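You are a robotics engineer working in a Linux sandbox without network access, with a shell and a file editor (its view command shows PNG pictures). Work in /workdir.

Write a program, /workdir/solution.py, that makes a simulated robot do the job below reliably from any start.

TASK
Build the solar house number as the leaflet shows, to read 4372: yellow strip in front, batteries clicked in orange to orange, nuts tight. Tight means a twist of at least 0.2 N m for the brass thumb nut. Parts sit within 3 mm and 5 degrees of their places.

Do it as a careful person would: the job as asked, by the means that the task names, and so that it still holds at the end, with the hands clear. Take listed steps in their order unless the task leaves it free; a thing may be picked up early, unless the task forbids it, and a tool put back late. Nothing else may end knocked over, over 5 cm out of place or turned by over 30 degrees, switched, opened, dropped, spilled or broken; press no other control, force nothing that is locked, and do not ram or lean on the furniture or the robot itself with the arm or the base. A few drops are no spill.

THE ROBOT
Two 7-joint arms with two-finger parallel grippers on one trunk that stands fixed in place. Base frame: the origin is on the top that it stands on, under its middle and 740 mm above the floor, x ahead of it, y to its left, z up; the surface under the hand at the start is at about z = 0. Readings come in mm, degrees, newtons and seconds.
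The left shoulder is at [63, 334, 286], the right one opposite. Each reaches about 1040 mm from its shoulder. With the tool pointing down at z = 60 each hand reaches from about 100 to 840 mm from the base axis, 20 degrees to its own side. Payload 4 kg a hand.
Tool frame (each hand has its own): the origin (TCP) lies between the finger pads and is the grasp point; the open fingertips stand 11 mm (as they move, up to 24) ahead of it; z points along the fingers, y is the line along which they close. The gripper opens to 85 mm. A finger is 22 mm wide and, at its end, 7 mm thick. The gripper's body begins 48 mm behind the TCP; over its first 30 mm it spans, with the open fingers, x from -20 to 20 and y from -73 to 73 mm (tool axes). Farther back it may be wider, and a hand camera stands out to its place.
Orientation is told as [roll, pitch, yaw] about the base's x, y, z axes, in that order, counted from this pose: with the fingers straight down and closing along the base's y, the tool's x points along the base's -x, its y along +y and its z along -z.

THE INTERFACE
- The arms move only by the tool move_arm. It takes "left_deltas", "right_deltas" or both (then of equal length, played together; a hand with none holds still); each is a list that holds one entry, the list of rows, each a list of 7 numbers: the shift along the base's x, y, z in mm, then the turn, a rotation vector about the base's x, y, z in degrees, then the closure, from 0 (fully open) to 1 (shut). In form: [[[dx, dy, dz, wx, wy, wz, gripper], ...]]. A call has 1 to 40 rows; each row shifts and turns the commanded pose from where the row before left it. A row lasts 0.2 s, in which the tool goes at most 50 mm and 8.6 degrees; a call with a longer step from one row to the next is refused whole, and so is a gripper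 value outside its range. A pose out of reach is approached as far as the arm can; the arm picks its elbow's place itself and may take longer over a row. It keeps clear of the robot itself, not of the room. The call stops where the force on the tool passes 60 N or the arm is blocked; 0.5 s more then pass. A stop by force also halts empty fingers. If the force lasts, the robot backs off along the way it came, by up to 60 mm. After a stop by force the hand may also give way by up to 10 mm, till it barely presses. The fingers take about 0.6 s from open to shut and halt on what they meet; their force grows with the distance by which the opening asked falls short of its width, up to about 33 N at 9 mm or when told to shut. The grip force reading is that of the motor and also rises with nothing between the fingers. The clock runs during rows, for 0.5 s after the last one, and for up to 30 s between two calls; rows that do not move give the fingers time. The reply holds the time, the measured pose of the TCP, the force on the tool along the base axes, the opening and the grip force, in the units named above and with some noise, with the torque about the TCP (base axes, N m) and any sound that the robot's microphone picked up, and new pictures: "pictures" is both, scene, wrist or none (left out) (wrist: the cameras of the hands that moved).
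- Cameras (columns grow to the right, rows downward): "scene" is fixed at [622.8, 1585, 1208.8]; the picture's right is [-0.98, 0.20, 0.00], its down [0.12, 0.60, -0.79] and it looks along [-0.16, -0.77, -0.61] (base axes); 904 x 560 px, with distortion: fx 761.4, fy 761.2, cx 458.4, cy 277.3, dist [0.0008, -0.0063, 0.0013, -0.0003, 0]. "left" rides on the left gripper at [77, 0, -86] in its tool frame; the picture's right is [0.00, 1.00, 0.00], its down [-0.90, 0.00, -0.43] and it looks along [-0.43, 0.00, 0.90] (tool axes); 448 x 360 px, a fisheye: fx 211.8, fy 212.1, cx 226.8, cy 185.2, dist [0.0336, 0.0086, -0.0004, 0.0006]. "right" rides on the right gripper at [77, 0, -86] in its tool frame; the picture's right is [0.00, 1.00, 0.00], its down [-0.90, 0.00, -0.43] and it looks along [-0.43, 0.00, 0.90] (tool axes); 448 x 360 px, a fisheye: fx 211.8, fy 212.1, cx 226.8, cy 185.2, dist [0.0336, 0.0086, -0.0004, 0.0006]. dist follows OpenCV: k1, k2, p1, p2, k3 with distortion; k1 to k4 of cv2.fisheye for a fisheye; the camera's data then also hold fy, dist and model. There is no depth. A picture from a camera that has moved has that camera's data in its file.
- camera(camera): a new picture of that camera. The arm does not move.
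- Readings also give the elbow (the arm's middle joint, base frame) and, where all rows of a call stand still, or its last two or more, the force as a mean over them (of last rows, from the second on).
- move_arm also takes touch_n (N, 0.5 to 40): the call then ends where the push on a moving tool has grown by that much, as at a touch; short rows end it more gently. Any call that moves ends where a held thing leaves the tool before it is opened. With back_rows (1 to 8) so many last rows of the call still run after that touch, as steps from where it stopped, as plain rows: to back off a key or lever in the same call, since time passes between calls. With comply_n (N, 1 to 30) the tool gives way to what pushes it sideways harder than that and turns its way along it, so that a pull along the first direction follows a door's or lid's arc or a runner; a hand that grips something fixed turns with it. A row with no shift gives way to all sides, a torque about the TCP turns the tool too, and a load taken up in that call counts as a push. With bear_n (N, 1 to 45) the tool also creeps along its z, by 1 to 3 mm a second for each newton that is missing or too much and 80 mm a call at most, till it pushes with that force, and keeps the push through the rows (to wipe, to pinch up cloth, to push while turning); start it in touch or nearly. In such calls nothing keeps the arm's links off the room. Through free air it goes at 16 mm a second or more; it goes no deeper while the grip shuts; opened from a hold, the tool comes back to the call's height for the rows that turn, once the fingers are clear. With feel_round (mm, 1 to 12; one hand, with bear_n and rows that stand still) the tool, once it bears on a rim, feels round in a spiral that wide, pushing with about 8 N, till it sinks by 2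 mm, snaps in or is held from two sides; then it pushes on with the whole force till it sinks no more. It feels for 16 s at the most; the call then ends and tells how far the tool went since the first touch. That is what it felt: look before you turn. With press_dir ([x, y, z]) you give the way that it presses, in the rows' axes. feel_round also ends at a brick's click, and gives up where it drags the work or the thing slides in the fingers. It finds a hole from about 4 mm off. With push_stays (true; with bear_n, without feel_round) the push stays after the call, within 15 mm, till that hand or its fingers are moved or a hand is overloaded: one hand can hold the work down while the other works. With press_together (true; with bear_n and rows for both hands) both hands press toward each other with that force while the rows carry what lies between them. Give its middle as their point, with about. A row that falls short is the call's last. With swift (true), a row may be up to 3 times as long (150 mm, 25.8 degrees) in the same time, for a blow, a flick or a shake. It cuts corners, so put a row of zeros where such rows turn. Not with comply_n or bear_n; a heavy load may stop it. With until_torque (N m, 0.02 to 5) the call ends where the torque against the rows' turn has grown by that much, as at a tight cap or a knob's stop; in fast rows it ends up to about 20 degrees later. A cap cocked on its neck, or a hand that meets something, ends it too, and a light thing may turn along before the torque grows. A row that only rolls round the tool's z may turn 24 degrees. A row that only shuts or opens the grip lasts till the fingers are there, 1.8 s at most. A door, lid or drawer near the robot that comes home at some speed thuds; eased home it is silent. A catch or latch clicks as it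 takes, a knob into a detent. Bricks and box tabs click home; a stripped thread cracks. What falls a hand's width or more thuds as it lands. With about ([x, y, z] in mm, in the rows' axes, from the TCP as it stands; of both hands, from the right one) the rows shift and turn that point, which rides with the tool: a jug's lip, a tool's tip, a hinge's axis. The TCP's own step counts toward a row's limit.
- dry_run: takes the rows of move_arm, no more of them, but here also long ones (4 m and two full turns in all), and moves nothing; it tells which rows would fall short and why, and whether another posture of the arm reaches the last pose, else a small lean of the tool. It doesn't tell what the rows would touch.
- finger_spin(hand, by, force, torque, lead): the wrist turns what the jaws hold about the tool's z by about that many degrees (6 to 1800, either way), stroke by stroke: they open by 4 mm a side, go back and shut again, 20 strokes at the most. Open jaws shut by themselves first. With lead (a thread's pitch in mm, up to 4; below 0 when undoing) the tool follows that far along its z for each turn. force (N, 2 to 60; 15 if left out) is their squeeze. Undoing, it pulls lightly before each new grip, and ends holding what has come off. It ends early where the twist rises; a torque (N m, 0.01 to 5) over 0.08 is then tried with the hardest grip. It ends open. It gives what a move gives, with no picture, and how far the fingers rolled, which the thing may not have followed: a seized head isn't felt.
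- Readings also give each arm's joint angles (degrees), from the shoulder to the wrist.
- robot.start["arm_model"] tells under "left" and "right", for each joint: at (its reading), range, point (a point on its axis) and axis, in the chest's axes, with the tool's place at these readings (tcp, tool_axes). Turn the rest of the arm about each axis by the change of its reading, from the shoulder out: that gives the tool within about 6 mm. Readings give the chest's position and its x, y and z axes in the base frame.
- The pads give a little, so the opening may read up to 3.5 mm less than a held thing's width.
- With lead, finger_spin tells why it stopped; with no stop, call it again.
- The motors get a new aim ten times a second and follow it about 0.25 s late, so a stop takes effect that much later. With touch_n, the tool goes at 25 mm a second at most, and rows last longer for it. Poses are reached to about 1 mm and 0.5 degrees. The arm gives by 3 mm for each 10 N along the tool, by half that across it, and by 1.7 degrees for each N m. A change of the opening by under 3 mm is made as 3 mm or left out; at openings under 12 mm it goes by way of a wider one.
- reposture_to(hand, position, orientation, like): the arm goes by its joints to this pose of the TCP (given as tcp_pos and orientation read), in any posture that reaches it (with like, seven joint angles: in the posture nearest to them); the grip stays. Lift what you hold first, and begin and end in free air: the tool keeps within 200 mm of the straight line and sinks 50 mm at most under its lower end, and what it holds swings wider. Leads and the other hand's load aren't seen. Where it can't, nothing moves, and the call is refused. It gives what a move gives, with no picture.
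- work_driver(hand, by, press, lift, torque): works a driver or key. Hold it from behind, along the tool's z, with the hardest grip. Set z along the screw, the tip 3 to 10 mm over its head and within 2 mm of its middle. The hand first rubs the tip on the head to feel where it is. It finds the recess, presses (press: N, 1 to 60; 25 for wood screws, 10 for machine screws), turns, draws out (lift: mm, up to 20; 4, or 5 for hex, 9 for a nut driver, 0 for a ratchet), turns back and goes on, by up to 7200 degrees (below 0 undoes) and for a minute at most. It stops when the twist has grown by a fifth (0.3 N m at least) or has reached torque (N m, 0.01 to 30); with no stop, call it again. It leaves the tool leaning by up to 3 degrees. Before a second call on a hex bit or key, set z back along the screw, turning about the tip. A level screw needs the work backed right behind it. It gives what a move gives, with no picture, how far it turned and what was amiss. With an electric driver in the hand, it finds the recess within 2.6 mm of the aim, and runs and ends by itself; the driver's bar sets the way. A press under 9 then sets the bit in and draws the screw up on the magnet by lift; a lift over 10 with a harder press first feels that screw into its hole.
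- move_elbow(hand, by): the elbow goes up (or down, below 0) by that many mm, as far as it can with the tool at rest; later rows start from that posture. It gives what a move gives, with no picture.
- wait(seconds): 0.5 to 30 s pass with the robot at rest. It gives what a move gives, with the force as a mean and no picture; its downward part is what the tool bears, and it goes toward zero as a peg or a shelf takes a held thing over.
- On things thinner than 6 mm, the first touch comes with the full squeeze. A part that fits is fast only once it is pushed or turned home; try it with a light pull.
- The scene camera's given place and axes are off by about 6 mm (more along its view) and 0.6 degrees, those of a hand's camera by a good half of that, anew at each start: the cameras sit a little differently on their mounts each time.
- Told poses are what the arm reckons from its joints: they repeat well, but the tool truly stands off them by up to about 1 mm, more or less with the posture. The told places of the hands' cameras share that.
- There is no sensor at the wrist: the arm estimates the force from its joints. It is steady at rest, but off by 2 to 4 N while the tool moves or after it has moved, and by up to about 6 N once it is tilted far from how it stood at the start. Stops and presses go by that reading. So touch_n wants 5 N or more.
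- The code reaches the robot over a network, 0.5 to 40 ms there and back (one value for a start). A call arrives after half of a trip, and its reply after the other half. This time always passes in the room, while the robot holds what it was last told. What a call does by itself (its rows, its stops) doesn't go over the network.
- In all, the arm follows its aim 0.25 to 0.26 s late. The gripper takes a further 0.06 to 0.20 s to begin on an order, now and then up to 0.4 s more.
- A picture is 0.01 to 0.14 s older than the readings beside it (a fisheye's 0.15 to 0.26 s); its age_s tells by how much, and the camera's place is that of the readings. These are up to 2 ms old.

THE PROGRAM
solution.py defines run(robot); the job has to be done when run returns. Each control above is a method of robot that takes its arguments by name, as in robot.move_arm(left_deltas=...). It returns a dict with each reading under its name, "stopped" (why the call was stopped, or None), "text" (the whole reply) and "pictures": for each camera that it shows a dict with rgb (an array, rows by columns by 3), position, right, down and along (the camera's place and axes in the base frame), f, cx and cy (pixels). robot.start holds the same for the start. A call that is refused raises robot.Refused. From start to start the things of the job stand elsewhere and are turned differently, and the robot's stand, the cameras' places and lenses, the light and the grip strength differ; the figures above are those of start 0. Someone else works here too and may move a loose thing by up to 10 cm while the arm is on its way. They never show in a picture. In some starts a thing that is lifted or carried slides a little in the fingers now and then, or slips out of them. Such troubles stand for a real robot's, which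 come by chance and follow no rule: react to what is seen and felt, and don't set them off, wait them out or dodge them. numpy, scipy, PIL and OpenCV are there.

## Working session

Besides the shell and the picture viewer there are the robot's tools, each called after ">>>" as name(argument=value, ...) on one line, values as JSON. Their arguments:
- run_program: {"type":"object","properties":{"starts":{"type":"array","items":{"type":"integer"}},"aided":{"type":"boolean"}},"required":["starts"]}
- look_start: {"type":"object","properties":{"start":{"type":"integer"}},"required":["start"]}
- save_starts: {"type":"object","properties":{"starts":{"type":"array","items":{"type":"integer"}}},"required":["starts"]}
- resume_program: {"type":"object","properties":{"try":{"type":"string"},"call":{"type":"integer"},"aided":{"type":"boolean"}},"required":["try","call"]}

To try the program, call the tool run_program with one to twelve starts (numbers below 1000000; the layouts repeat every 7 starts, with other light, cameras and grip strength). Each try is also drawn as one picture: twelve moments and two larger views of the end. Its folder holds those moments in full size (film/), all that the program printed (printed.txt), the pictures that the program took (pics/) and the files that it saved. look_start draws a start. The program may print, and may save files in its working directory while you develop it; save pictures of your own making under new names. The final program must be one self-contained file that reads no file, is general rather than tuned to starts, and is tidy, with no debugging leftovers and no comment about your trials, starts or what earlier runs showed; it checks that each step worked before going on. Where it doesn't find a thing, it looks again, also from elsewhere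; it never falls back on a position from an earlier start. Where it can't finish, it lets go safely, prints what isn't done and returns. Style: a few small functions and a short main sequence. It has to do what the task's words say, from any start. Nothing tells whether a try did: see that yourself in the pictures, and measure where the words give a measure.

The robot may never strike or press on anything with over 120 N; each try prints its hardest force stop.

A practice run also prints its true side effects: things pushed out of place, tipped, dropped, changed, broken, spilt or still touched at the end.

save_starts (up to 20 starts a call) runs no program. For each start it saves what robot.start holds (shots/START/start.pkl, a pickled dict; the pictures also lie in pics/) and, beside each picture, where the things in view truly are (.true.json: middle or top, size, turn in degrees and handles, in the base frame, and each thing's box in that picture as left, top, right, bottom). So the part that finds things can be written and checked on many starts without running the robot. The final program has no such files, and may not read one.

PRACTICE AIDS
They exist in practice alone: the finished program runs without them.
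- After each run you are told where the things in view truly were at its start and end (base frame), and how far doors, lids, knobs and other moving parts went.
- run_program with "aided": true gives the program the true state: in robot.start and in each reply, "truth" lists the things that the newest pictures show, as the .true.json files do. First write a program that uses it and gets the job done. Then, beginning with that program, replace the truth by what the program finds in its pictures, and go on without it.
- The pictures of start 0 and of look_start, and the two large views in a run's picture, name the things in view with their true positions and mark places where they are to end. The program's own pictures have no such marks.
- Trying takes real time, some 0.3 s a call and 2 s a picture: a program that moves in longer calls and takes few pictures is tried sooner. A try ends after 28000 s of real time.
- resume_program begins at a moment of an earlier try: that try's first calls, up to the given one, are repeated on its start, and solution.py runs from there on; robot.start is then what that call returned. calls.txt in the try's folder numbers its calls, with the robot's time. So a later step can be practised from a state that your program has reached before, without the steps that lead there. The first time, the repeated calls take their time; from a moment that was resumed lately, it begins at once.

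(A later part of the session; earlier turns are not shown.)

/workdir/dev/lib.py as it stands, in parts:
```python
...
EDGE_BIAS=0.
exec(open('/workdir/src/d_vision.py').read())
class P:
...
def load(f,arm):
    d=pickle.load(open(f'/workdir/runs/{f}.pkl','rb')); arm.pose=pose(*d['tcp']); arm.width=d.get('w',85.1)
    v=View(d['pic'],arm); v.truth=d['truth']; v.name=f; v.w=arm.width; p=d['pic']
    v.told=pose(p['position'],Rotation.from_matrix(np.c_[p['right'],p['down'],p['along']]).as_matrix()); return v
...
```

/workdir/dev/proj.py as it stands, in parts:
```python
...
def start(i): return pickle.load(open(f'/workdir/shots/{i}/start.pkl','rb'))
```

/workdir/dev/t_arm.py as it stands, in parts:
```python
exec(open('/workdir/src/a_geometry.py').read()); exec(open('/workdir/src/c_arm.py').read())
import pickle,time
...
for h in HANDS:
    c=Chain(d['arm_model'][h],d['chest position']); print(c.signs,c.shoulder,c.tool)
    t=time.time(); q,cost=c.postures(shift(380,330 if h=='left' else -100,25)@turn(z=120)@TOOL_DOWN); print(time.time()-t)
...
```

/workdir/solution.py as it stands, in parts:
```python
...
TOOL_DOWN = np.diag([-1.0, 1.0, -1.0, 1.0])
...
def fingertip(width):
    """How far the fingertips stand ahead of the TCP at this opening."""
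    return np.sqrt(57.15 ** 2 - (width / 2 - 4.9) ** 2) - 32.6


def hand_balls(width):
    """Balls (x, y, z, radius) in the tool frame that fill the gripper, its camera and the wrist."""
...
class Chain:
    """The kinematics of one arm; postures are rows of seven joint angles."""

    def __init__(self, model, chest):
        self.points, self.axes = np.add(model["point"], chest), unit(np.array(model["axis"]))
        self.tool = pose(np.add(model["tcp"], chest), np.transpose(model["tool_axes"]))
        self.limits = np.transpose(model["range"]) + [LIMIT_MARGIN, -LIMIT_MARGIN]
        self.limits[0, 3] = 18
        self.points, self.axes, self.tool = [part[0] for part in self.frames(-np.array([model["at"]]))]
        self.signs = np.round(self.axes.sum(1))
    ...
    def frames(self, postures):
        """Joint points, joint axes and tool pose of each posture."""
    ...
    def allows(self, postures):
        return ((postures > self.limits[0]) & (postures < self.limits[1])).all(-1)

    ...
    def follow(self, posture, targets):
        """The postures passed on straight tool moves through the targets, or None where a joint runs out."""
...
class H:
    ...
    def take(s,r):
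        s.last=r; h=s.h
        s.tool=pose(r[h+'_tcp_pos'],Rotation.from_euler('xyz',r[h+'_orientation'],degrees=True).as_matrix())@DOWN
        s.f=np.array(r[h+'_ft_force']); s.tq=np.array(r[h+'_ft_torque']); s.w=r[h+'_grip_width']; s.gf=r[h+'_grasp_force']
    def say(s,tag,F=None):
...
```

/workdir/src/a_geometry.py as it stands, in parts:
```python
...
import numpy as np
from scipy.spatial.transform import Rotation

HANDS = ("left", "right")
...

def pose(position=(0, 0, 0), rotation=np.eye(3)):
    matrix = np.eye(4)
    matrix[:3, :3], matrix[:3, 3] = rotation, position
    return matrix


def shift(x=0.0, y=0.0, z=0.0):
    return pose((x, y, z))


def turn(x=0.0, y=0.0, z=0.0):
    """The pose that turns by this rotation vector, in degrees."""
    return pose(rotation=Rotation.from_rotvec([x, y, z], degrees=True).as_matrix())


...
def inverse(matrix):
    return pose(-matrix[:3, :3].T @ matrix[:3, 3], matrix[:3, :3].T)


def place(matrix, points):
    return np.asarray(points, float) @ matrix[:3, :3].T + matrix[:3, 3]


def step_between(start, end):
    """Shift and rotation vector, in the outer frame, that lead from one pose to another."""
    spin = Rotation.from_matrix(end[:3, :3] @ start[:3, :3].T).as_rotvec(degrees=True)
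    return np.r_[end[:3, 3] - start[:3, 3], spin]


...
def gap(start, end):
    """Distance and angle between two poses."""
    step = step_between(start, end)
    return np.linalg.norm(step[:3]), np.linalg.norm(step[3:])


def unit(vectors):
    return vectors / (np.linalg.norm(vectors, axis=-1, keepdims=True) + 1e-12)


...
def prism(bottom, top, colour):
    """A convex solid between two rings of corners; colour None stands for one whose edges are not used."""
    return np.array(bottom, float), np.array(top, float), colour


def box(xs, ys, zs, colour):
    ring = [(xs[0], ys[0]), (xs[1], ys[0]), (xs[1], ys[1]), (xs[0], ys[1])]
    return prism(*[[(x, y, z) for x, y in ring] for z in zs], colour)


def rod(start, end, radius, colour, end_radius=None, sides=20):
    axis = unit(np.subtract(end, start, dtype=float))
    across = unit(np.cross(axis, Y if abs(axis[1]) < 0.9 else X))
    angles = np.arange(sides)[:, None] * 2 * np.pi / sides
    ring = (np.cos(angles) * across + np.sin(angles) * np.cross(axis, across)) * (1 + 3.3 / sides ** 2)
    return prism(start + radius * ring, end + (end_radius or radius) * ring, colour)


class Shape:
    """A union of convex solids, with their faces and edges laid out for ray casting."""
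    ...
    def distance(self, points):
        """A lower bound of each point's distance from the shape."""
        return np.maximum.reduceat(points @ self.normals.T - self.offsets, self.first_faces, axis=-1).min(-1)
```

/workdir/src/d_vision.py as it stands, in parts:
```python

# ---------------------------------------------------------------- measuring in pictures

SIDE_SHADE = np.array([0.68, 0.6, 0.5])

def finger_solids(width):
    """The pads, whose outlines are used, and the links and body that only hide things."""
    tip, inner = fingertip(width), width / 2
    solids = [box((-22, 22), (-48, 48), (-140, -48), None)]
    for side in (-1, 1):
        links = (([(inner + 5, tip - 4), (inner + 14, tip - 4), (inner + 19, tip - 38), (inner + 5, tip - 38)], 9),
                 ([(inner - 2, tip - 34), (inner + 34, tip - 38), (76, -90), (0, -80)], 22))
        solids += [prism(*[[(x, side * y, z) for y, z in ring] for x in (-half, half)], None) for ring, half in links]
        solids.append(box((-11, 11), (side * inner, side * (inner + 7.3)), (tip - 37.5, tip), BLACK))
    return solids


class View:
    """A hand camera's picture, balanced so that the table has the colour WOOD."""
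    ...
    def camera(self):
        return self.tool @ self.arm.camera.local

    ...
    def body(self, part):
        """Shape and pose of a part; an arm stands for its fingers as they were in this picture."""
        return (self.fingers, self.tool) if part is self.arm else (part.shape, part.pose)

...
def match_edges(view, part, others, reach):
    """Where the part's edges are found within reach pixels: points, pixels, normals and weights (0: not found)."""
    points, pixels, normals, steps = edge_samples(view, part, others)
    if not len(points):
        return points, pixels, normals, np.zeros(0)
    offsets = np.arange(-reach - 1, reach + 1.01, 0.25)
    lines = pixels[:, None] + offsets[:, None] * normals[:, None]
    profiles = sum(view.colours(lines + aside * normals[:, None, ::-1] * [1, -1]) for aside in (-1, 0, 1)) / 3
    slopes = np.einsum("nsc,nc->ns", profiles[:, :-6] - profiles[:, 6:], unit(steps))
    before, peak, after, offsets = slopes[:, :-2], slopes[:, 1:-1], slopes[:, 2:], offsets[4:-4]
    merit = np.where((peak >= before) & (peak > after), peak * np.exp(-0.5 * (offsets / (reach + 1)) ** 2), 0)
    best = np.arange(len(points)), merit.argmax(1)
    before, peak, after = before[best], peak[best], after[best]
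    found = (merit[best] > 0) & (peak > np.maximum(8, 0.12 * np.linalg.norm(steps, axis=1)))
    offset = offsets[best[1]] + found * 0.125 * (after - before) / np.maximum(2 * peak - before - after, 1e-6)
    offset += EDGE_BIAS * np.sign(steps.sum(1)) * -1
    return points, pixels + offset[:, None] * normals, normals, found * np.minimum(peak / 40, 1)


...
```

View /workdir/v/m.png

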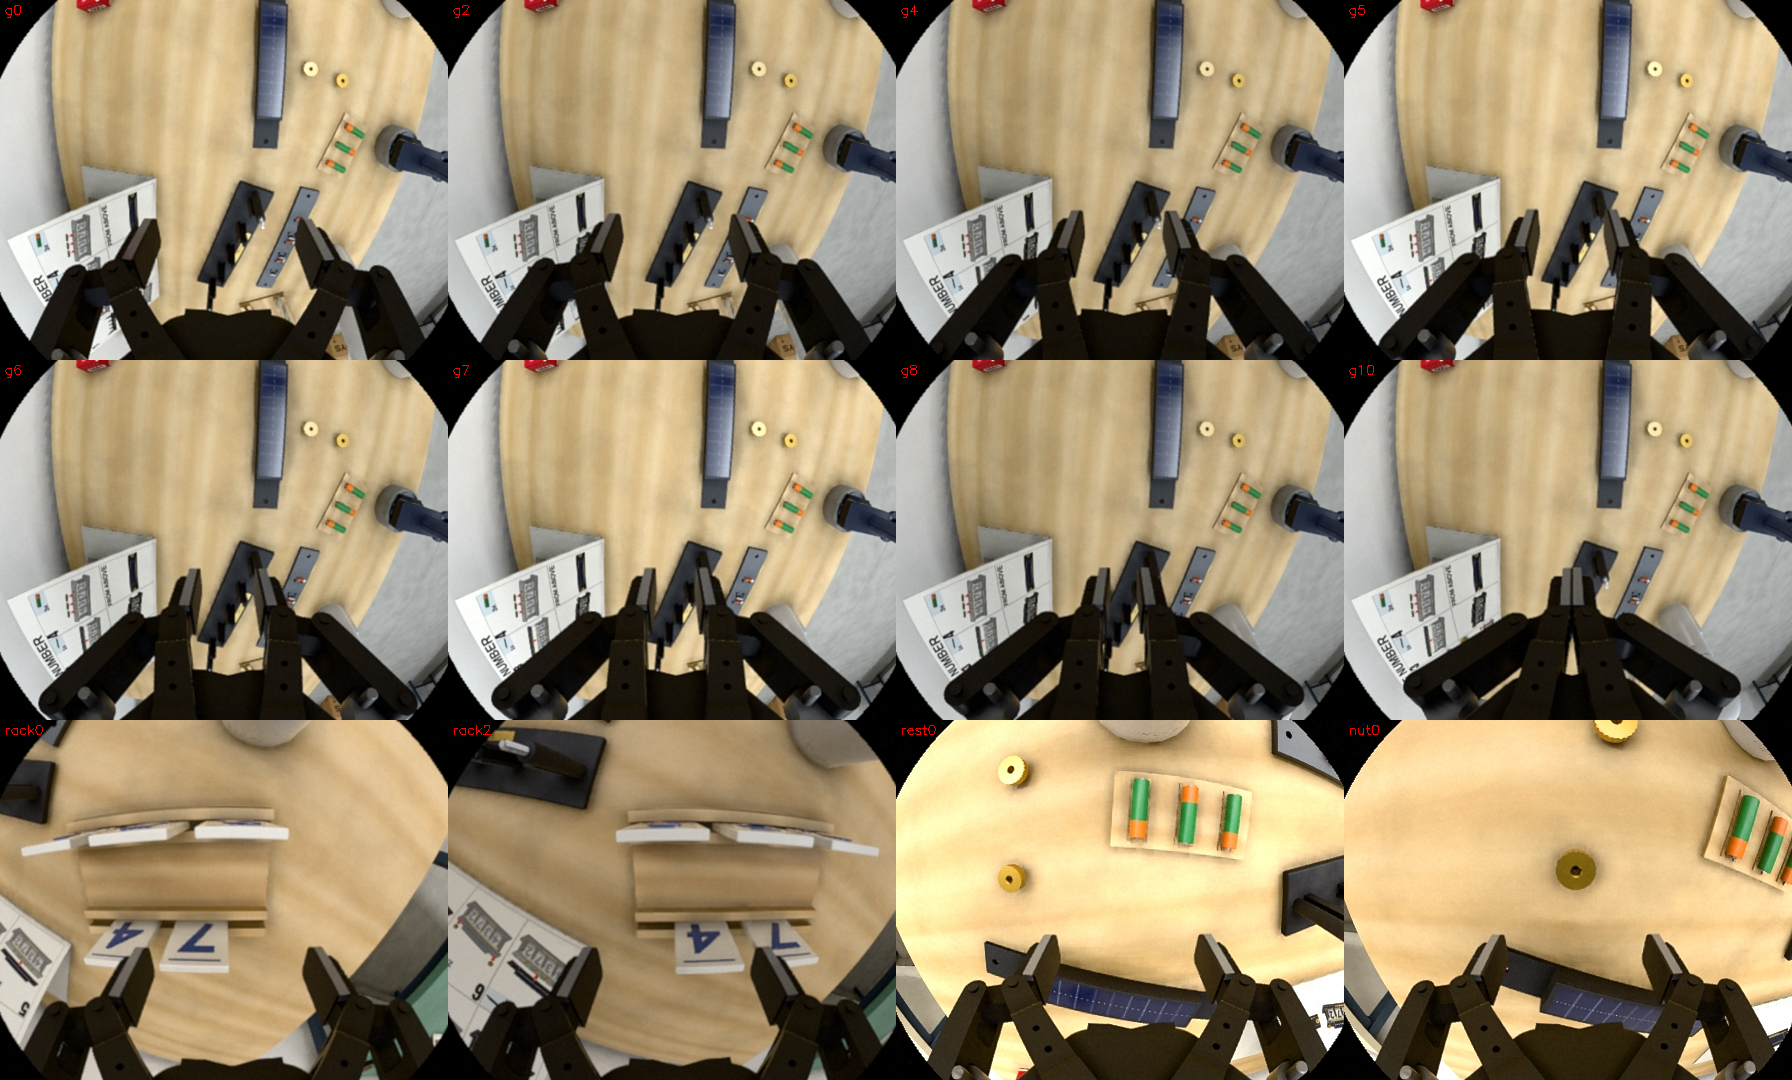

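```bash
cd /workdir; cat > src/b_parts.py <<'E'


# ---------------------------------------------------------------- the kit
# Each part has x to the right, -y to the front and z up, as the leaflet shows it.

WOOD, BLACK, GREY, WHITE = (200, 168, 118), (48, 47, 50), (100, 102, 108), (215, 213, 208)
STEEL, YELLOW, BRASS, SHADOW = (170, 168, 165), (215, 190, 100), (170, 135, 40), (45, 37, 22)
ORANGE, GREEN, BLUE = (205, 105, 35), (45, 125, 65), (30, 35, 100)
SLOTS, BAYS, STUDS = (-102, -34, 34, 102), (-66, 0, 66), (-150, 150)


def frame_solids():
    solids = [box((-164, 164), (-39.4, 39.4), (0, 13), BLACK), box((-50.3, 50.3), (-34.1, -21.8), (13, 14.3), YELLOW)]
    solids += [box((max(x - 9.5, -139), min(x + 9.5, 139)), (-10, 10), (13, 78), None) for x in range(-136, 137, 68)]
    for x in STUDS:
        solids += [rod((x, 0, 13), (x, 0, 106), 7.8, BLACK), rod((x, 0, 106), (x, 0, 127.5), 3, STEEL),
                   rod((x, 0, 127.5), (x, 0, 129), 3, STEEL, end_radius=2)]
    return solids


def rail_solids():
    solids = [box((-165, 165), (-24, 24), (0, 11), GREY), box((-129, 129), (-26.3, -23.9), (2, 9), YELLOW)]
    for x in BAYS:
        solids += [box((x + 25.8, x + 28.7), (-7.8, 7.8), (10, 22), ORANGE),
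                   box((x - 28.7, x - 25.8), (-7.8, 7.8), (10, 22), STEEL),
                   box((x + 16.1, x + 24.1), (-17.4, -15.4), (10, 11.2), WHITE),
                   box((x + 19.1, x + 21.1), (-20.4, -12.4), (10, 11.2), WHITE)]
    return solids + [rod((x, 0, 1), (x, 0, 11.1), 3.9, SHADOW) for x in STUDS]


def hood_solids():
    return [box((-165, 165), (-23.9, 23.9), (0, 5.6), BLACK), box((-105.7, 105.7), (-23.9, 23.9), (5, 23.4), BLACK),
            box((-100.5, 100.5), (-20.3, 20.3), (20, 23.7), BLUE)]


def nut_solids():
    return [rod((0, 0, 0), (0, 0, 6), 8, BRASS), rod((0, 0, 6), (0, 0, 16), 13.1, BRASS),
            rod((0, 0, -0.1), (0, 0, 16.1), 3.4, SHADOW)]


def stand_solids():
    """The mast and the columns of the arms."""
    return [rod((0, 0, 0), (0, 0, 48), 52, None), box((-100, 75), (-25, 25), (48, 102), None),
            rod((10, 0, 100), (-210, 0, 900), 24, None, sides=12),
            rod((60, 330, 0), (60, 330, 240), 48, None), rod((60, -330, 0), (60, -330, 240), 48, None)]


class Kind:
    """A sort of thing: its shape, how many there are, the poses it can rest in and where it can be pinched.

    A pinch is a point, the direction across the pads, the width there and how far the tips reach below the point.
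    """

    def __init__(self, name, solids, count=1, rests=(shift(),), pinches=()):
        self.name, self.shape, self.count, self.rests, self.pinches = name, Shape(solids), count, rests, pinches


FRAME = Kind("frame", frame_solids())
RAIL = Kind("rail", rail_solids(), pinches=[((x, -1.1, 6), Y, 50.3, 4) for x in (0, -20, 20)])
HOOD = Kind("hood", hood_solids(), pinches=[((x, 0, 12), Y, 48, 9) for x in (0, -20, 20)])
TILE = Kind("tile", [box((-29.8, 29.8), (-3.95, 3.95), (0, 89.4), WHITE)], 5, [shift(z=8)], [((0, 0, 76), Y, 9, 17)])
BATTERY = Kind("battery", [rod((-24.8, 0, 0), (9.2, 0, 0), 6.9, GREEN), rod((9.2, 0, 0), (23.4, 0, 0), 6.9, ORANGE)],
               3, [shift(z=13), shift(z=7)], [((0, 0, 0), Y, 13.7, 3.7)])
NUT = Kind("nut", nut_solids(), 2, pinches=[((0, 0, 11), turn(z=yaw)[:3, 0], 25.6, 6.5) for yaw in range(0, 180, 30)])
LEAFLET = Kind("leaflet", [prism(*[[(x, -96, 0), (x, 96, 0), (x, 96, 265)] for x in (-210, 210)], WHITE)])
STAND = Kind("stand", stand_solids())
WALL = Kind("wall", [box((-2000, 2000), (0, 500), (0, 2000), None)])


class Part:
    """A thing whose pose is kept relative to what carries it: an arm, another part or, with None, the table."""

    def __init__(self, kind, local, carrier=None):
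        self.kind, self.local, self.carrier = kind, local, carrier

    @property
    def pose(self):
        return self.local if self.carrier is None else self.carrier.pose @ self.local

    def pass_to(self, carrier):
        self.local, self.carrier = self.pose if carrier is None else inverse(carrier.pose) @ self.pose, carrier
E
cat > src/e_robot.py <<'E'


# ---------------------------------------------------------------- moving

OPEN, MARGIN = 85, 12
CARRY_HEIGHT, ABOVE_PARTS, ABOVE_LEAFLET = 170, 130, 270


class Setback(Exception):
    """Something went wrong that another attempt may put right."""


class Arm:
    """One arm with its latest readings, its camera and what it holds."""

    def __init__(self, robot, hand):
        self.robot, self.hand, self.closure, self.load = robot, hand, 0.0, None
        self.chain = Chain(robot.start["arm_model"][hand], robot.start["chest position"])
        self.read(robot.start)
        picture = robot.start["pictures"][hand]
        axes = Rotation.from_matrix(np.transpose([picture["right"], picture["down"], picture["along"]])).as_matrix()
        self.camera = Part(None, inverse(self.pose) @ pose(picture["position"], axes), self)
        aside = np.sign(self.chain.shoulder[1])
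        postures, costs = self.chain.postures(shift(-10, aside * 520, 430) @ turn(z=aside * -70) @ TOOL_DOWN)
        self.parked = postures[costs.argmin()]

    def read(self, reply):
        def reading(name):
            return np.array(reply[f"{self.hand}_{name}"])

        rotation = Rotation.from_euler("xyz", reading("orientation"), degrees=True).as_matrix()
        self.reply, self.pose = reply, pose(reading("tcp_pos"), rotation) @ TOOL_DOWN
        self.joints, self.width, self.force = reading("joint angles"), reading("grip_width"), reading("ft_force")
        if self.load and self.width < 4:
            raise Setback(f"the {self.load.kind.name} slipped out of the fingers")

    def play(self, steps, **options):
        rows = [[*map(float, step), self.closure] for step in steps]
        self.read(self.robot.move_arm(**{f"{self.hand}_deltas": [rows]}, **options))

    def move(self, target, pace=35, **options):
        """Go straight to the target; tells whether the call ended early."""
        step = step_between(self.pose, target)
        count = int(max(np.linalg.norm(step[:3]) / pace, np.linalg.norm(step[3:]) / 6)) + 1
        self.play([step / count] * min(count, 40), **options)
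        return bool(self.reply["stopped"])

    def reach(self, target):
        """Go straight to the target through free air."""
        if self.move(target) or gap(self.pose, target)[0] > 5:
            raise Setback("the arm was held up")

    def grip(self, width):
        self.closure = float(np.clip(1 - width / OPEN, 0, 1))
        self.play(np.zeros((1, 6)))

    def swing(self, goal):
        """Go to a posture by the joints."""
        for posture in np.linspace(self.joints, goal, int(np.abs(goal - self.joints).max() / 60) + 2)[1:]:
            tool = self.chain.frames([posture])[2][0] @ TOOL_DOWN
            orientation = Rotation.from_matrix(tool[:3, :3]).as_euler("xyz", degrees=True)
            try:
                self.read(self.robot.reposture_to(hand=self.hand, position=tool[:3, 3].tolist(),
                                                  orientation=orientation.tolist(), like=posture.tolist()))
            except self.robot.Refused as refusal:
                raise Setback(f"the arm could not swing ({refusal})")
            if np.abs(self.joints - posture).max() > 8:
                raise Setback("the arm was held up")

    def look(self):
        self.play(np.zeros((1, 6)), pictures="wrist")
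        return View(self.reply["pictures"][self.hand], self)

    def balls(self):
        """Balls in the tool frame that fill the hand and what it holds."""
        return np.concatenate([hand_balls(self.width), *([load_balls(self.load)] if self.load else [])])


def load_balls(part):
    low, high = part.kind.shape.bounds
    counts = np.ceil((high - low) / 26).astype(int)
    cell = (high - low) / counts
    centres = place(part.local, low + (np.indices(counts).reshape(3, -1).T + 0.5) * cell)
    return np.c_[centres, np.full(len(centres), np.linalg.norm(cell) / 2)]


def ball_gaps(centres, radii, other_centres, other_radii):
    """How far each ball is from the nearest of the other balls."""
    distances = np.linalg.norm(centres[..., None, :] - other_centres[..., None, :, :], axis=-1)
    return (distances - other_radii).min(-1) - radii


class Bench:
    """The two arms and what is known of the things around them. One arm works while the other is parked."""

    def __init__(self, robot):
        self.arms = [Arm(robot, hand) for hand in HANDS]
        self.parts, self.floor, self.active = [Part(STAND, shift())], ABOVE_LEAFLET, self.arms[0]
        self.random = np.random.default_rng(0)

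    def other(self, arm):
        return self.arms[arm is self.arms[0]]

    def room(self, arm, postures, balls, floor, skip=None, beside=None):
        """The least free distance around the arm in each posture; the other arm is parked or in the posture beside."""
        other = self.other(arm)
        centres, radii = arm.chain.balls(postures, balls)
        neighbour = other.chain.balls([other.parked if beside is None else beside], hand_balls(OPEN))
        gaps = [ball_gaps(centres, radii, *neighbour) - 10, centres[:, 6:, 2] - radii[6:] - floor,
                ball_gaps(centres[:, 12:], radii[12:], centres[:, :6], radii[:6]) - 5]
        for part in self.parts:
            if part is not skip and part is not arm.load:
                gaps.append(part.kind.shape.distance(place(inverse(part.pose), centres[:, 3:])) - radii[3:])
        return np.concatenate(gaps, 1).min(1)

    def approach(self, arm, targets, balls, width=OPEN, skip=None):
        """A posture for the first target from which straight moves lead safely through the rest, or None."""
        postures, costs = arm.chain.postures(targets[0])
        if len(postures):
            costs = costs + 0.1 * np.abs(postures - arm.joints).max(1)
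            clear = self.room(arm, postures, balls, self.floor) > MARGIN
            for posture in postures[clear][costs[clear].argsort()][:6]:
                passed = arm.chain.follow(posture, targets[1:])
                if passed is not None and self.room(arm, passed, hand_balls(width), 0, skip).min() > 0.5:
                    return posture
        return None

    def route(self, arm, goal):
        """The quickest free way to the goal through a random web of postures."""
        def room(postures):
            return self.room(arm, postures, arm.balls(), self.floor, beside=self.other(arm).joints)

        def passable(start, end):
            postures = np.linspace(start, end, int(np.abs(end - start).max() / 2.5) + 2)
            away = np.abs(postures[:, None] - nodes[:2]).max(2)
            return (room(postures) > np.minimum((room(nodes[:2]) - 4 + 1.5 * away).min(1), 2.5 * MARGIN)).all()

        nodes = arm.joints + self.random.choice([0, 0.25, 0.5, 0.75, 1], (500, 1)) * (goal - arm.joints)
        nodes += self.random.normal(size=(500, 7)) * [30, 25, 15, 25, 15, 20, 20] * self.random.uniform(0.1, 1.5, (500, 1))
        nodes = np.r_[[arm.joints, goal], nodes[arm.chain.allows(nodes) & (room(nodes) > 2.5 * MARGIN)][:120]]
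        lengths, checked = np.linalg.norm((nodes[:, None] - nodes) * [1, 1, 1, 1, 1, 1, 0.5], axis=2) + 15, set()
        for _ in range(400):
            path, before = [1], dijkstra(lengths, indices=0, return_predecessors=True)[1]
            while path[0] > 0:
                path.insert(0, before[path[0]])
            if path[0] < 0:
                break
            for a, b in set(zip(path, path[1:])) - checked:
                checked.add((a, b))
                lengths[a, b] = lengths[b, a] = lengths[a, b] * passable(nodes[a], nodes[b])
            if lengths[path[:-1], path[1:]].all():
                return nodes[path[1:]]
        raise Setback("no free way for the arm")

    def travel(self, arm, goal):
        if np.abs(arm.joints - goal).max() > 1:
            for posture in self.route(arm, goal):
                arm.swing(posture)

    def bring(self, arm, goal):
        """Park the other arm and take this one to the posture."""
        self.active, other = arm, self.other(arm)
        self.travel(other, other.parked)
        self.travel(arm, goal)

    def look_at(self, point, distance, towards=Z):
        """A view of the point from about this distance and direction, or None if no hand gets there."""
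        arms = [self.active] if self.active.load else [self.active, self.other(self.active)]
        for lean in (0, 15, 30):
            for arm in arms:
                options = []
                for spin in range(0, 360, 60) if lean else [0]:
                    upright = facing(turn(z=spin)[:3, :3] @ turn(x=lean)[:3, :3] @ turn(z=-spin)[:3, :3] @ towards)
                    for roll in range(0, 360, 45):
                        tool = shift(*point) @ upright @ turn(z=roll) @ shift(*(-distance * Z - arm.camera.local[:3, 3]))
                        options.append(self.approach(arm, [tool], arm.balls()))
                options = [posture for posture in options if posture is not None]
                if options:
                    self.bring(arm, min(options, key=lambda posture: np.linalg.norm(posture - arm.joints)))
                    return arm.look()
        return None


def facing(direction, across=(0.1, 1, 0)):
    """The turn of a tool that comes from this direction and closes about along across."""
    along = -unit(np.asarray(direction, float))
    ahead = unit(np.cross(across, along))
    return pose(rotation=np.c_[ahead, np.cross(along, ahead), along])
E
python3 - <<'E'
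import re
p='/workdir/src/a_geometry.py'; s=open(p).read()
s=s.replace("from scipy.spatial.transform import Rotation","from scipy.sparse.csgraph import dijkstra\nfrom scipy.spatial.transform import Rotation"); open(p,'w').write(s)
p='/workdir/src/d_vision.py'; s=open(p).read()
s=s.replace("    offset += EDGE_BIAS * np.sign(steps.sum(1)) * -1\n","")
s=s.replace("SIDE_SHADE = np.array([0.68, 0.6, 0.5])","SIDE_SHADE = np.array([0.78, 0.72, 0.63])")
s=s.replace("tip, inner = fingertip(width), width / 2\n    solids","tip, inner = fingertip(width) - 1.2, width / 2 - 0.45\n    solids")
s=s.replace("box((-11, 11), (side * inner, side * (inner + 7.3))","box((-9.55, 9.55), (side * inner, side * (inner + 7.9))")
s=s.replace("else (part.shape, part.pose)","else (part.kind.shape, part.pose)")
open(p,'w').write(s)
E
cat > dev/hooks.py <<'E'

# ---- development hooks
import pickle, time, os
np.set_printoptions(precision=2, suppress=True, linewidth=220)
DEV = dict(n=0, t=0, calls=0, truth=None)
def log(*a):
    with open('log.txt', 'a') as f: print(f"[{DEV['calls']} t{DEV['t']:.0f}]", *a, file=f)
_read = Arm.read
def _dev_read(self, reply):
    DEV['t'] = reply['time_s']
    if reply is not self.robot.start: DEV['calls'] += 1
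    if reply.get('truth'): DEV['truth'] = reply['truth']
    extra = [l for l in reply['text'].split('\n') if l and not l.startswith(('left', 'right', 'chest', 'time_s', 'truth', 'stopped', 'picture'))]
    if reply is not self.robot.start and (reply['stopped'] or extra):
        log('  reply', self.hand, np.array(reply[self.hand + '_tcp_pos']), 'f', reply[self.hand + '_ft_force'], 'tq', reply[self.hand + '_ft_torque'], 'w', reply[self.hand + '_grip_width'], '|', str(reply['stopped'])[:110], '|', ' / '.join(extra)[:300])
    _read(self, reply)
Arm.read = _dev_read
_view = View.__init__
def _dev_view(self, picture, arm):
    _view(self, picture, arm)
    DEV['n'] += 1; self.number = DEV['n']
    b = DEV.get('bench')
    def cname(c): return None if c is None else (c.hand if isinstance(c, Arm) else b.parts.index(c) if c in b.parts else None)
    state = [(p.kind.name, p.local, cname(p.carrier), p.pose) for p in b.parts] if b else []
    pic = dict(picture); pic['rgb'] = np.array(pic['rgb'])
    pickle.dump(dict(pic=pic, truth=arm.reply.get('truth'), tool=arm.pose, w=float(arm.width), hand=arm.hand, mount=arm.camera.local, state=state, joints=arm.joints, t=DEV['t']), open(f'v{self.number:03d}.pkl', 'wb'))
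View.__init__ = _dev_view
_bench = Bench.__init__
def _dev_bench(self, robot):
    DEV['bench'] = self; _bench(self, robot)
Bench.__init__ = _dev_bench
def _dev_setback(self, *a):
    Exception.__init__(self, *a); log('SETBACK', *a)
Setback.__init__ = _dev_setback
_route = Bench.route
def _dev_route(self, arm, goal):
    t = time.process_time(); r = _route(self, arm, goal)
    log('route', arm.hand, arm.joints.round(), '->', goal.round(), 'vias', len(r) - 1, 'cpu %.1f' % (time.process_time() - t)); return r
Bench.route = _dev_route
E
cat > dev/s1.py <<'E'

def run(robot):
    bench = Bench(robot); views = []
    try:
        for arm in bench.arms:
            View(robot.start["pictures"][arm.hand], arm)
            arm.move(shift(z=max(0, 340 - arm.pose[2, 3])) @ arm.pose)
        for arm in bench.arms:
            aside = np.sign(arm.chain.shoulder[1])
            tool = shift(340, aside * 190, 360) @ TOOL_DOWN
            P = [bench.approach(arm, [tool @ turn(z=a + d * k) for k in range(4)], arm.balls()) for a in range(0, 360, 30) for d in (90,)]
            P = [p for p in P if p is not None]; log('n', len(P))
            bench.bring(arm, min(P, key=lambda p: np.abs(p - arm.joints).max()))
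            for k in range(4):
                if k: arm.play([np.r_[0, 0, 0, arm.pose[:3, 2] * 18]] * 5)
                arm.look(); log('view', arm.joints)
        F = [t for t in robot.start['truth'] if 'frame' in t['name']][0]; F = shift(*F['centre'][:2]) @ turn(z=F['yaw'])
        for spot in ((380, 50), (330, -170), (0, -80), (-330, -130), (-330, 90)):
            v = bench.look_at(place(F, (*spot, 0)), 420); log('spot', spot, v and v.arm.hand)
        for arm in bench.arms: bench.travel(arm, arm.parked)
    except Setback as e: print(e)
E
cat > dev/build.sh <<'E'
#!/bin/bash
# build.sh [extra files...]: sources + extras -> solution.py
cd /workdir; cat src/*.py "$@" > solution.py; python3 -c "import ast;ast.parse(open('solution.py').read())"; wc -l solution.py
E
chmod +x dev/build.sh
cat > dev/fake.py <<'E'
"""Kinematic stand-in for the robot (no physics, blank pictures) for offline tests of planning."""
import pickle, json, numpy as np
class Fake:
    class Refused(Exception): pass
    def __init__(s, G, start):
        s.G = G; s.start = pickle.load(open(f'/workdir/shots/{start}/start.pkl', 'rb'))
        s.start['truth'] = s.truth = json.load(open(f'/workdir/shots/{start}/pics/000_scene.true.json'))['things']
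        s.ch = {h: G['Chain'](s.start['arm_model'][h], s.start['chest position']) for h in G['HANDS']}
        s.q = {h: np.array(s.start[h + '_joint angles']) for h in G['HANDS']}; s.w = {h: 85. for h in G['HANDS']}; s.t = 0; s.hold = {}
    def reply(s, pics=False):
        G = s.G; r = dict(stopped=None, text='', time_s=s.t, pictures=s.start['pictures'])
        for h in s.q:
            T = s.ch[h].frames([s.q[h]])[2][0]
            r.update({h + '_tcp_pos': T[:3, 3].tolist(), h + '_orientation': G['Rotation'].from_matrix((T @ G['TOOL_DOWN'])[:3, :3]).as_euler('xyz', degrees=True).tolist(),
                      h + '_joint angles': s.q[h].tolist(), h + '_grip_width': s.w[h], h + '_ft_force': [0, 0, 0], h + '_ft_torque': [0, 0, 0]})
        return r
    def move_arm(s, left_deltas=None, right_deltas=None, **k):
        h, rows = ('left', left_deltas[0]) if left_deltas else ('right', right_deltas[0]); T = s.ch[h].frames([s.q[h]])[2][0]; Ts = []
        assert len(rows) <= 40
        for r in rows: T = s.G['advance'](T, np.array(r[:6])); Ts.append(T)
        p = s.ch[h].follow(s.q[h], Ts)
        if p is None: print('FAKE: move falls short', h, s.q[h].round())
        else: s.q[h] = p[-1]
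        s.w[h] = max(85 * (1 - rows[-1][6]), s.hold.get(h, 0)); s.t += .2 * len(rows) + .5; return s.reply()
    def reposture_to(s, hand, position, orientation, like):
        s.t += np.abs(s.q[hand] - like).max() / 20 + .5; s.q[hand] = np.array(like); return s.reply()
E
dev/build.sh dev/hooks.py dev/s1.py; mkdir -p /tmp/w && cd /tmp/w && cat > /workdir/dev/t_s1.py <<'E'
import sys,os,time; sys.path.insert(0,'/workdir/dev'); from fake import Fake
for st in map(int,sys.argv[1:]):
    G={}; exec(open('/workdir/solution.py').read(),G)
    if os.path.exists('log.txt'): os.remove('log.txt')
    t=time.time(); G['run'](Fake(G,st)); print('start',st,'cpu',round(time.time()-t,1)); print(open('log.txt').read())
E
python3 /workdir/dev/t_s1.py 0 4
```

```text
728 solution.py
start 0 cpu 6.3
[2 t2] n 3
[2 t2] route right [ 46.  20.  -0.  76.   0.  84. 134.] -> [-110.  -15.    0.   96.    0.   99.    1.] vias 0 cpu 0.1
[5 t11] route left [  35.   23.   75.   85.  -22.   89. -141.] -> [  26.    0.    0.   97.   -0.   83. -116.] vias 0 cpu 0.1
[8 t16] view [  26.45    0.09    0.12   96.67   -0.     83.24 -116.32]
[10 t19] view [ 26.35   0.09   0.03  96.66  -0.    83.24 -26.31]
[12 t21] view [26.24  0.11 -0.08 96.65 -0.   83.24 63.69]
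[14 t23] view [ 26.13   0.11  -0.2   96.65  -0.    83.24 153.68]
[14 t23] n 3
[14 t23] route left [ 26.   0.  -0.  97.  -0.  83. 154.] -> [-110.  -15.    0.   96.    0.   99.    1.] vias 0 cpu 0.1
[17 t32] route right [-110.  -15.    0.   96.    0.   99.    1.] -> [ 26.   0.   0.  97.  -0.  83. 124.] vias 0 cpu 0.1
[21 t41] view [ 26.45   0.11   0.12  96.66  -0.    83.23 123.67]
[23 t43] view [26.56  0.11  0.23 96.65 -0.   83.23 33.68]
[25 t46] view [ 26.67   0.11   0.35  96.66  -0.    83.23 -56.32]
[27 t48] view [  26.77    0.1     0.44   96.67   -0.     83.23 -146.32]
[27 t48] route right [  27.    0.    0.   97.   -0.   83. -146.] -> [  66.   -0.    0.  102.   -0.   78. -161.] vias 0 cpu 0.1
[29 t51] spot (380, 50) right
[29 t51] route right [  66.   -0.    0.  102.   -0.   78. -161.] -> [  97.   19.    0.   78.   -0.   83. -148.] vias 1 cpu 0.1
[32 t54] spot (330, -170) right
[32 t54] route right [  97.   19.    0.   78.   -0.   83. -148.] -> [ 71.  47.  -0.  30.  -0. 103. -77.] vias 2 cpu 0.5
[37 t62] spot (0, -80) right
[37 t62] route right [ 71.  47.  -0.  30.  -0. 103. -77.] -> [-110.  -15.    0.   96.    0.   99.    1.] vias 0 cpu 0.1
[41 t73] route left [-110.  -15.    0.   96.    0.   99.    1.] -> [-28.  17.   0.  82.  -0.  82.  33.] vias 0 cpu 0.1
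[44 t79] spot (-330, -130) left
[44 t79] route left [-28.  17.   0.  82.  -0.  82.  33.] -> [-6. 34.  0. 55. -0. 91. 11.] vias 0 cpu 0.1
[46 t82] spot (-330, 90) left
[46 t82] route left [-6. 34.  0. 55. -0. 91. 11.] -> [-110.  -15.    0.   96.    0.   99.    1.] vias 0 cpu 0.1

start 4 cpu 7.7
[2 t2] n 3
[2 t2] route right [120. -39.  77.  94.  38.  95. 138.] -> [-110.  -15.    0.   96.    0.   99.    0.] vias 0 cpu 0.1
[6 t15] route left [ 25.  19. -27.  79.   9.  84. 128.] -> [  26.    0.    0.   97.   -0.   83. -116.] vias 0 cpu 0.1
[12 t31] view [  26.44    0.12    0.12   96.65   -0.     83.22 -116.33]
[14 t33] view [ 26.32   0.12  -0.    96.64   0.    83.22 -26.33]
[16 t35] view [26.2   0.13 -0.13 96.64  0.   83.22 63.67]
[18 t37] view [ 26.07   0.13  -0.26  96.64   0.    83.22 153.67]
[18 t37] n 3
[18 t37] route left [ 26.   0.  -0.  97.   0.  83. 154.] -> [-110.  -15.    0.   96.    0.   99.    0.] vias 0 cpu 0.1
[21 t46] route right [-110.  -15.    0.   96.    0.   99.    0.] -> [ 26.   0.   0.  97.  -0.  83. 124.] vias 0 cpu 0.1
[25 t56] view [ 26.43   0.1    0.13  96.67  -0.    83.24 123.7 ]
[27 t58] view [26.55  0.11  0.24 96.66 -0.   83.24 33.69]
[29 t60] view [ 26.66   0.11   0.36  96.66  -0.01  83.24 -56.31]
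[31 t62] view [  26.77    0.1     0.48   96.67   -0.01   83.24 -146.3 ]
[31 t62] route right [  27.    0.    0.   97.   -0.   83. -146.] -> [  -4.    6.    0.   95.   -0.   79. -136.] vias 0 cpu 0.1
[33 t65] spot (380, 50) right
[33 t65] route right [  -4.    6.    0.   95.   -0.   79. -136.] -> [  -1.  -26.    0.  120.    0.   86. -139.] vias 0 cpu 0.1
[35 t68] spot (330, -170) right
[35 t68] route right [  -1.  -26.    0.  120.    0.   86. -139.] -> [  71.   10.    0.   90.   -0.   80. -166.] vias 0 cpu 0.1
[38 t73] spot (0, -80) right
[38 t73] route right [  71.   10.    0.   90.   -0.   80. -166.] -> [-110.  -15.    0.   96.    0.   99.    0.] vias 0 cpu 0.1
[42 t84] route left [-110.  -15.    0.   96.    0.   99.    0.] -> [ 41. -28.   6. 121.   3.  87. 149.] vias 0 cpu 0.1
[46 t94] spot (-330, -130) left
[46 t94] route left [ 41. -28.   6. 121.   3.  87. 149.] -> [ -5.  -0.   0. 102.   0.  78. 146.] vias 0 cpu 0.1
[48 t97] spot (-330, 90) left
[48 t97] route left [ -5.  -0.   0. 102.   0.  78. 146.] -> [-110.  -15.    0.   96.    0.   99.    0.] vias 0 cpu 0.1
```

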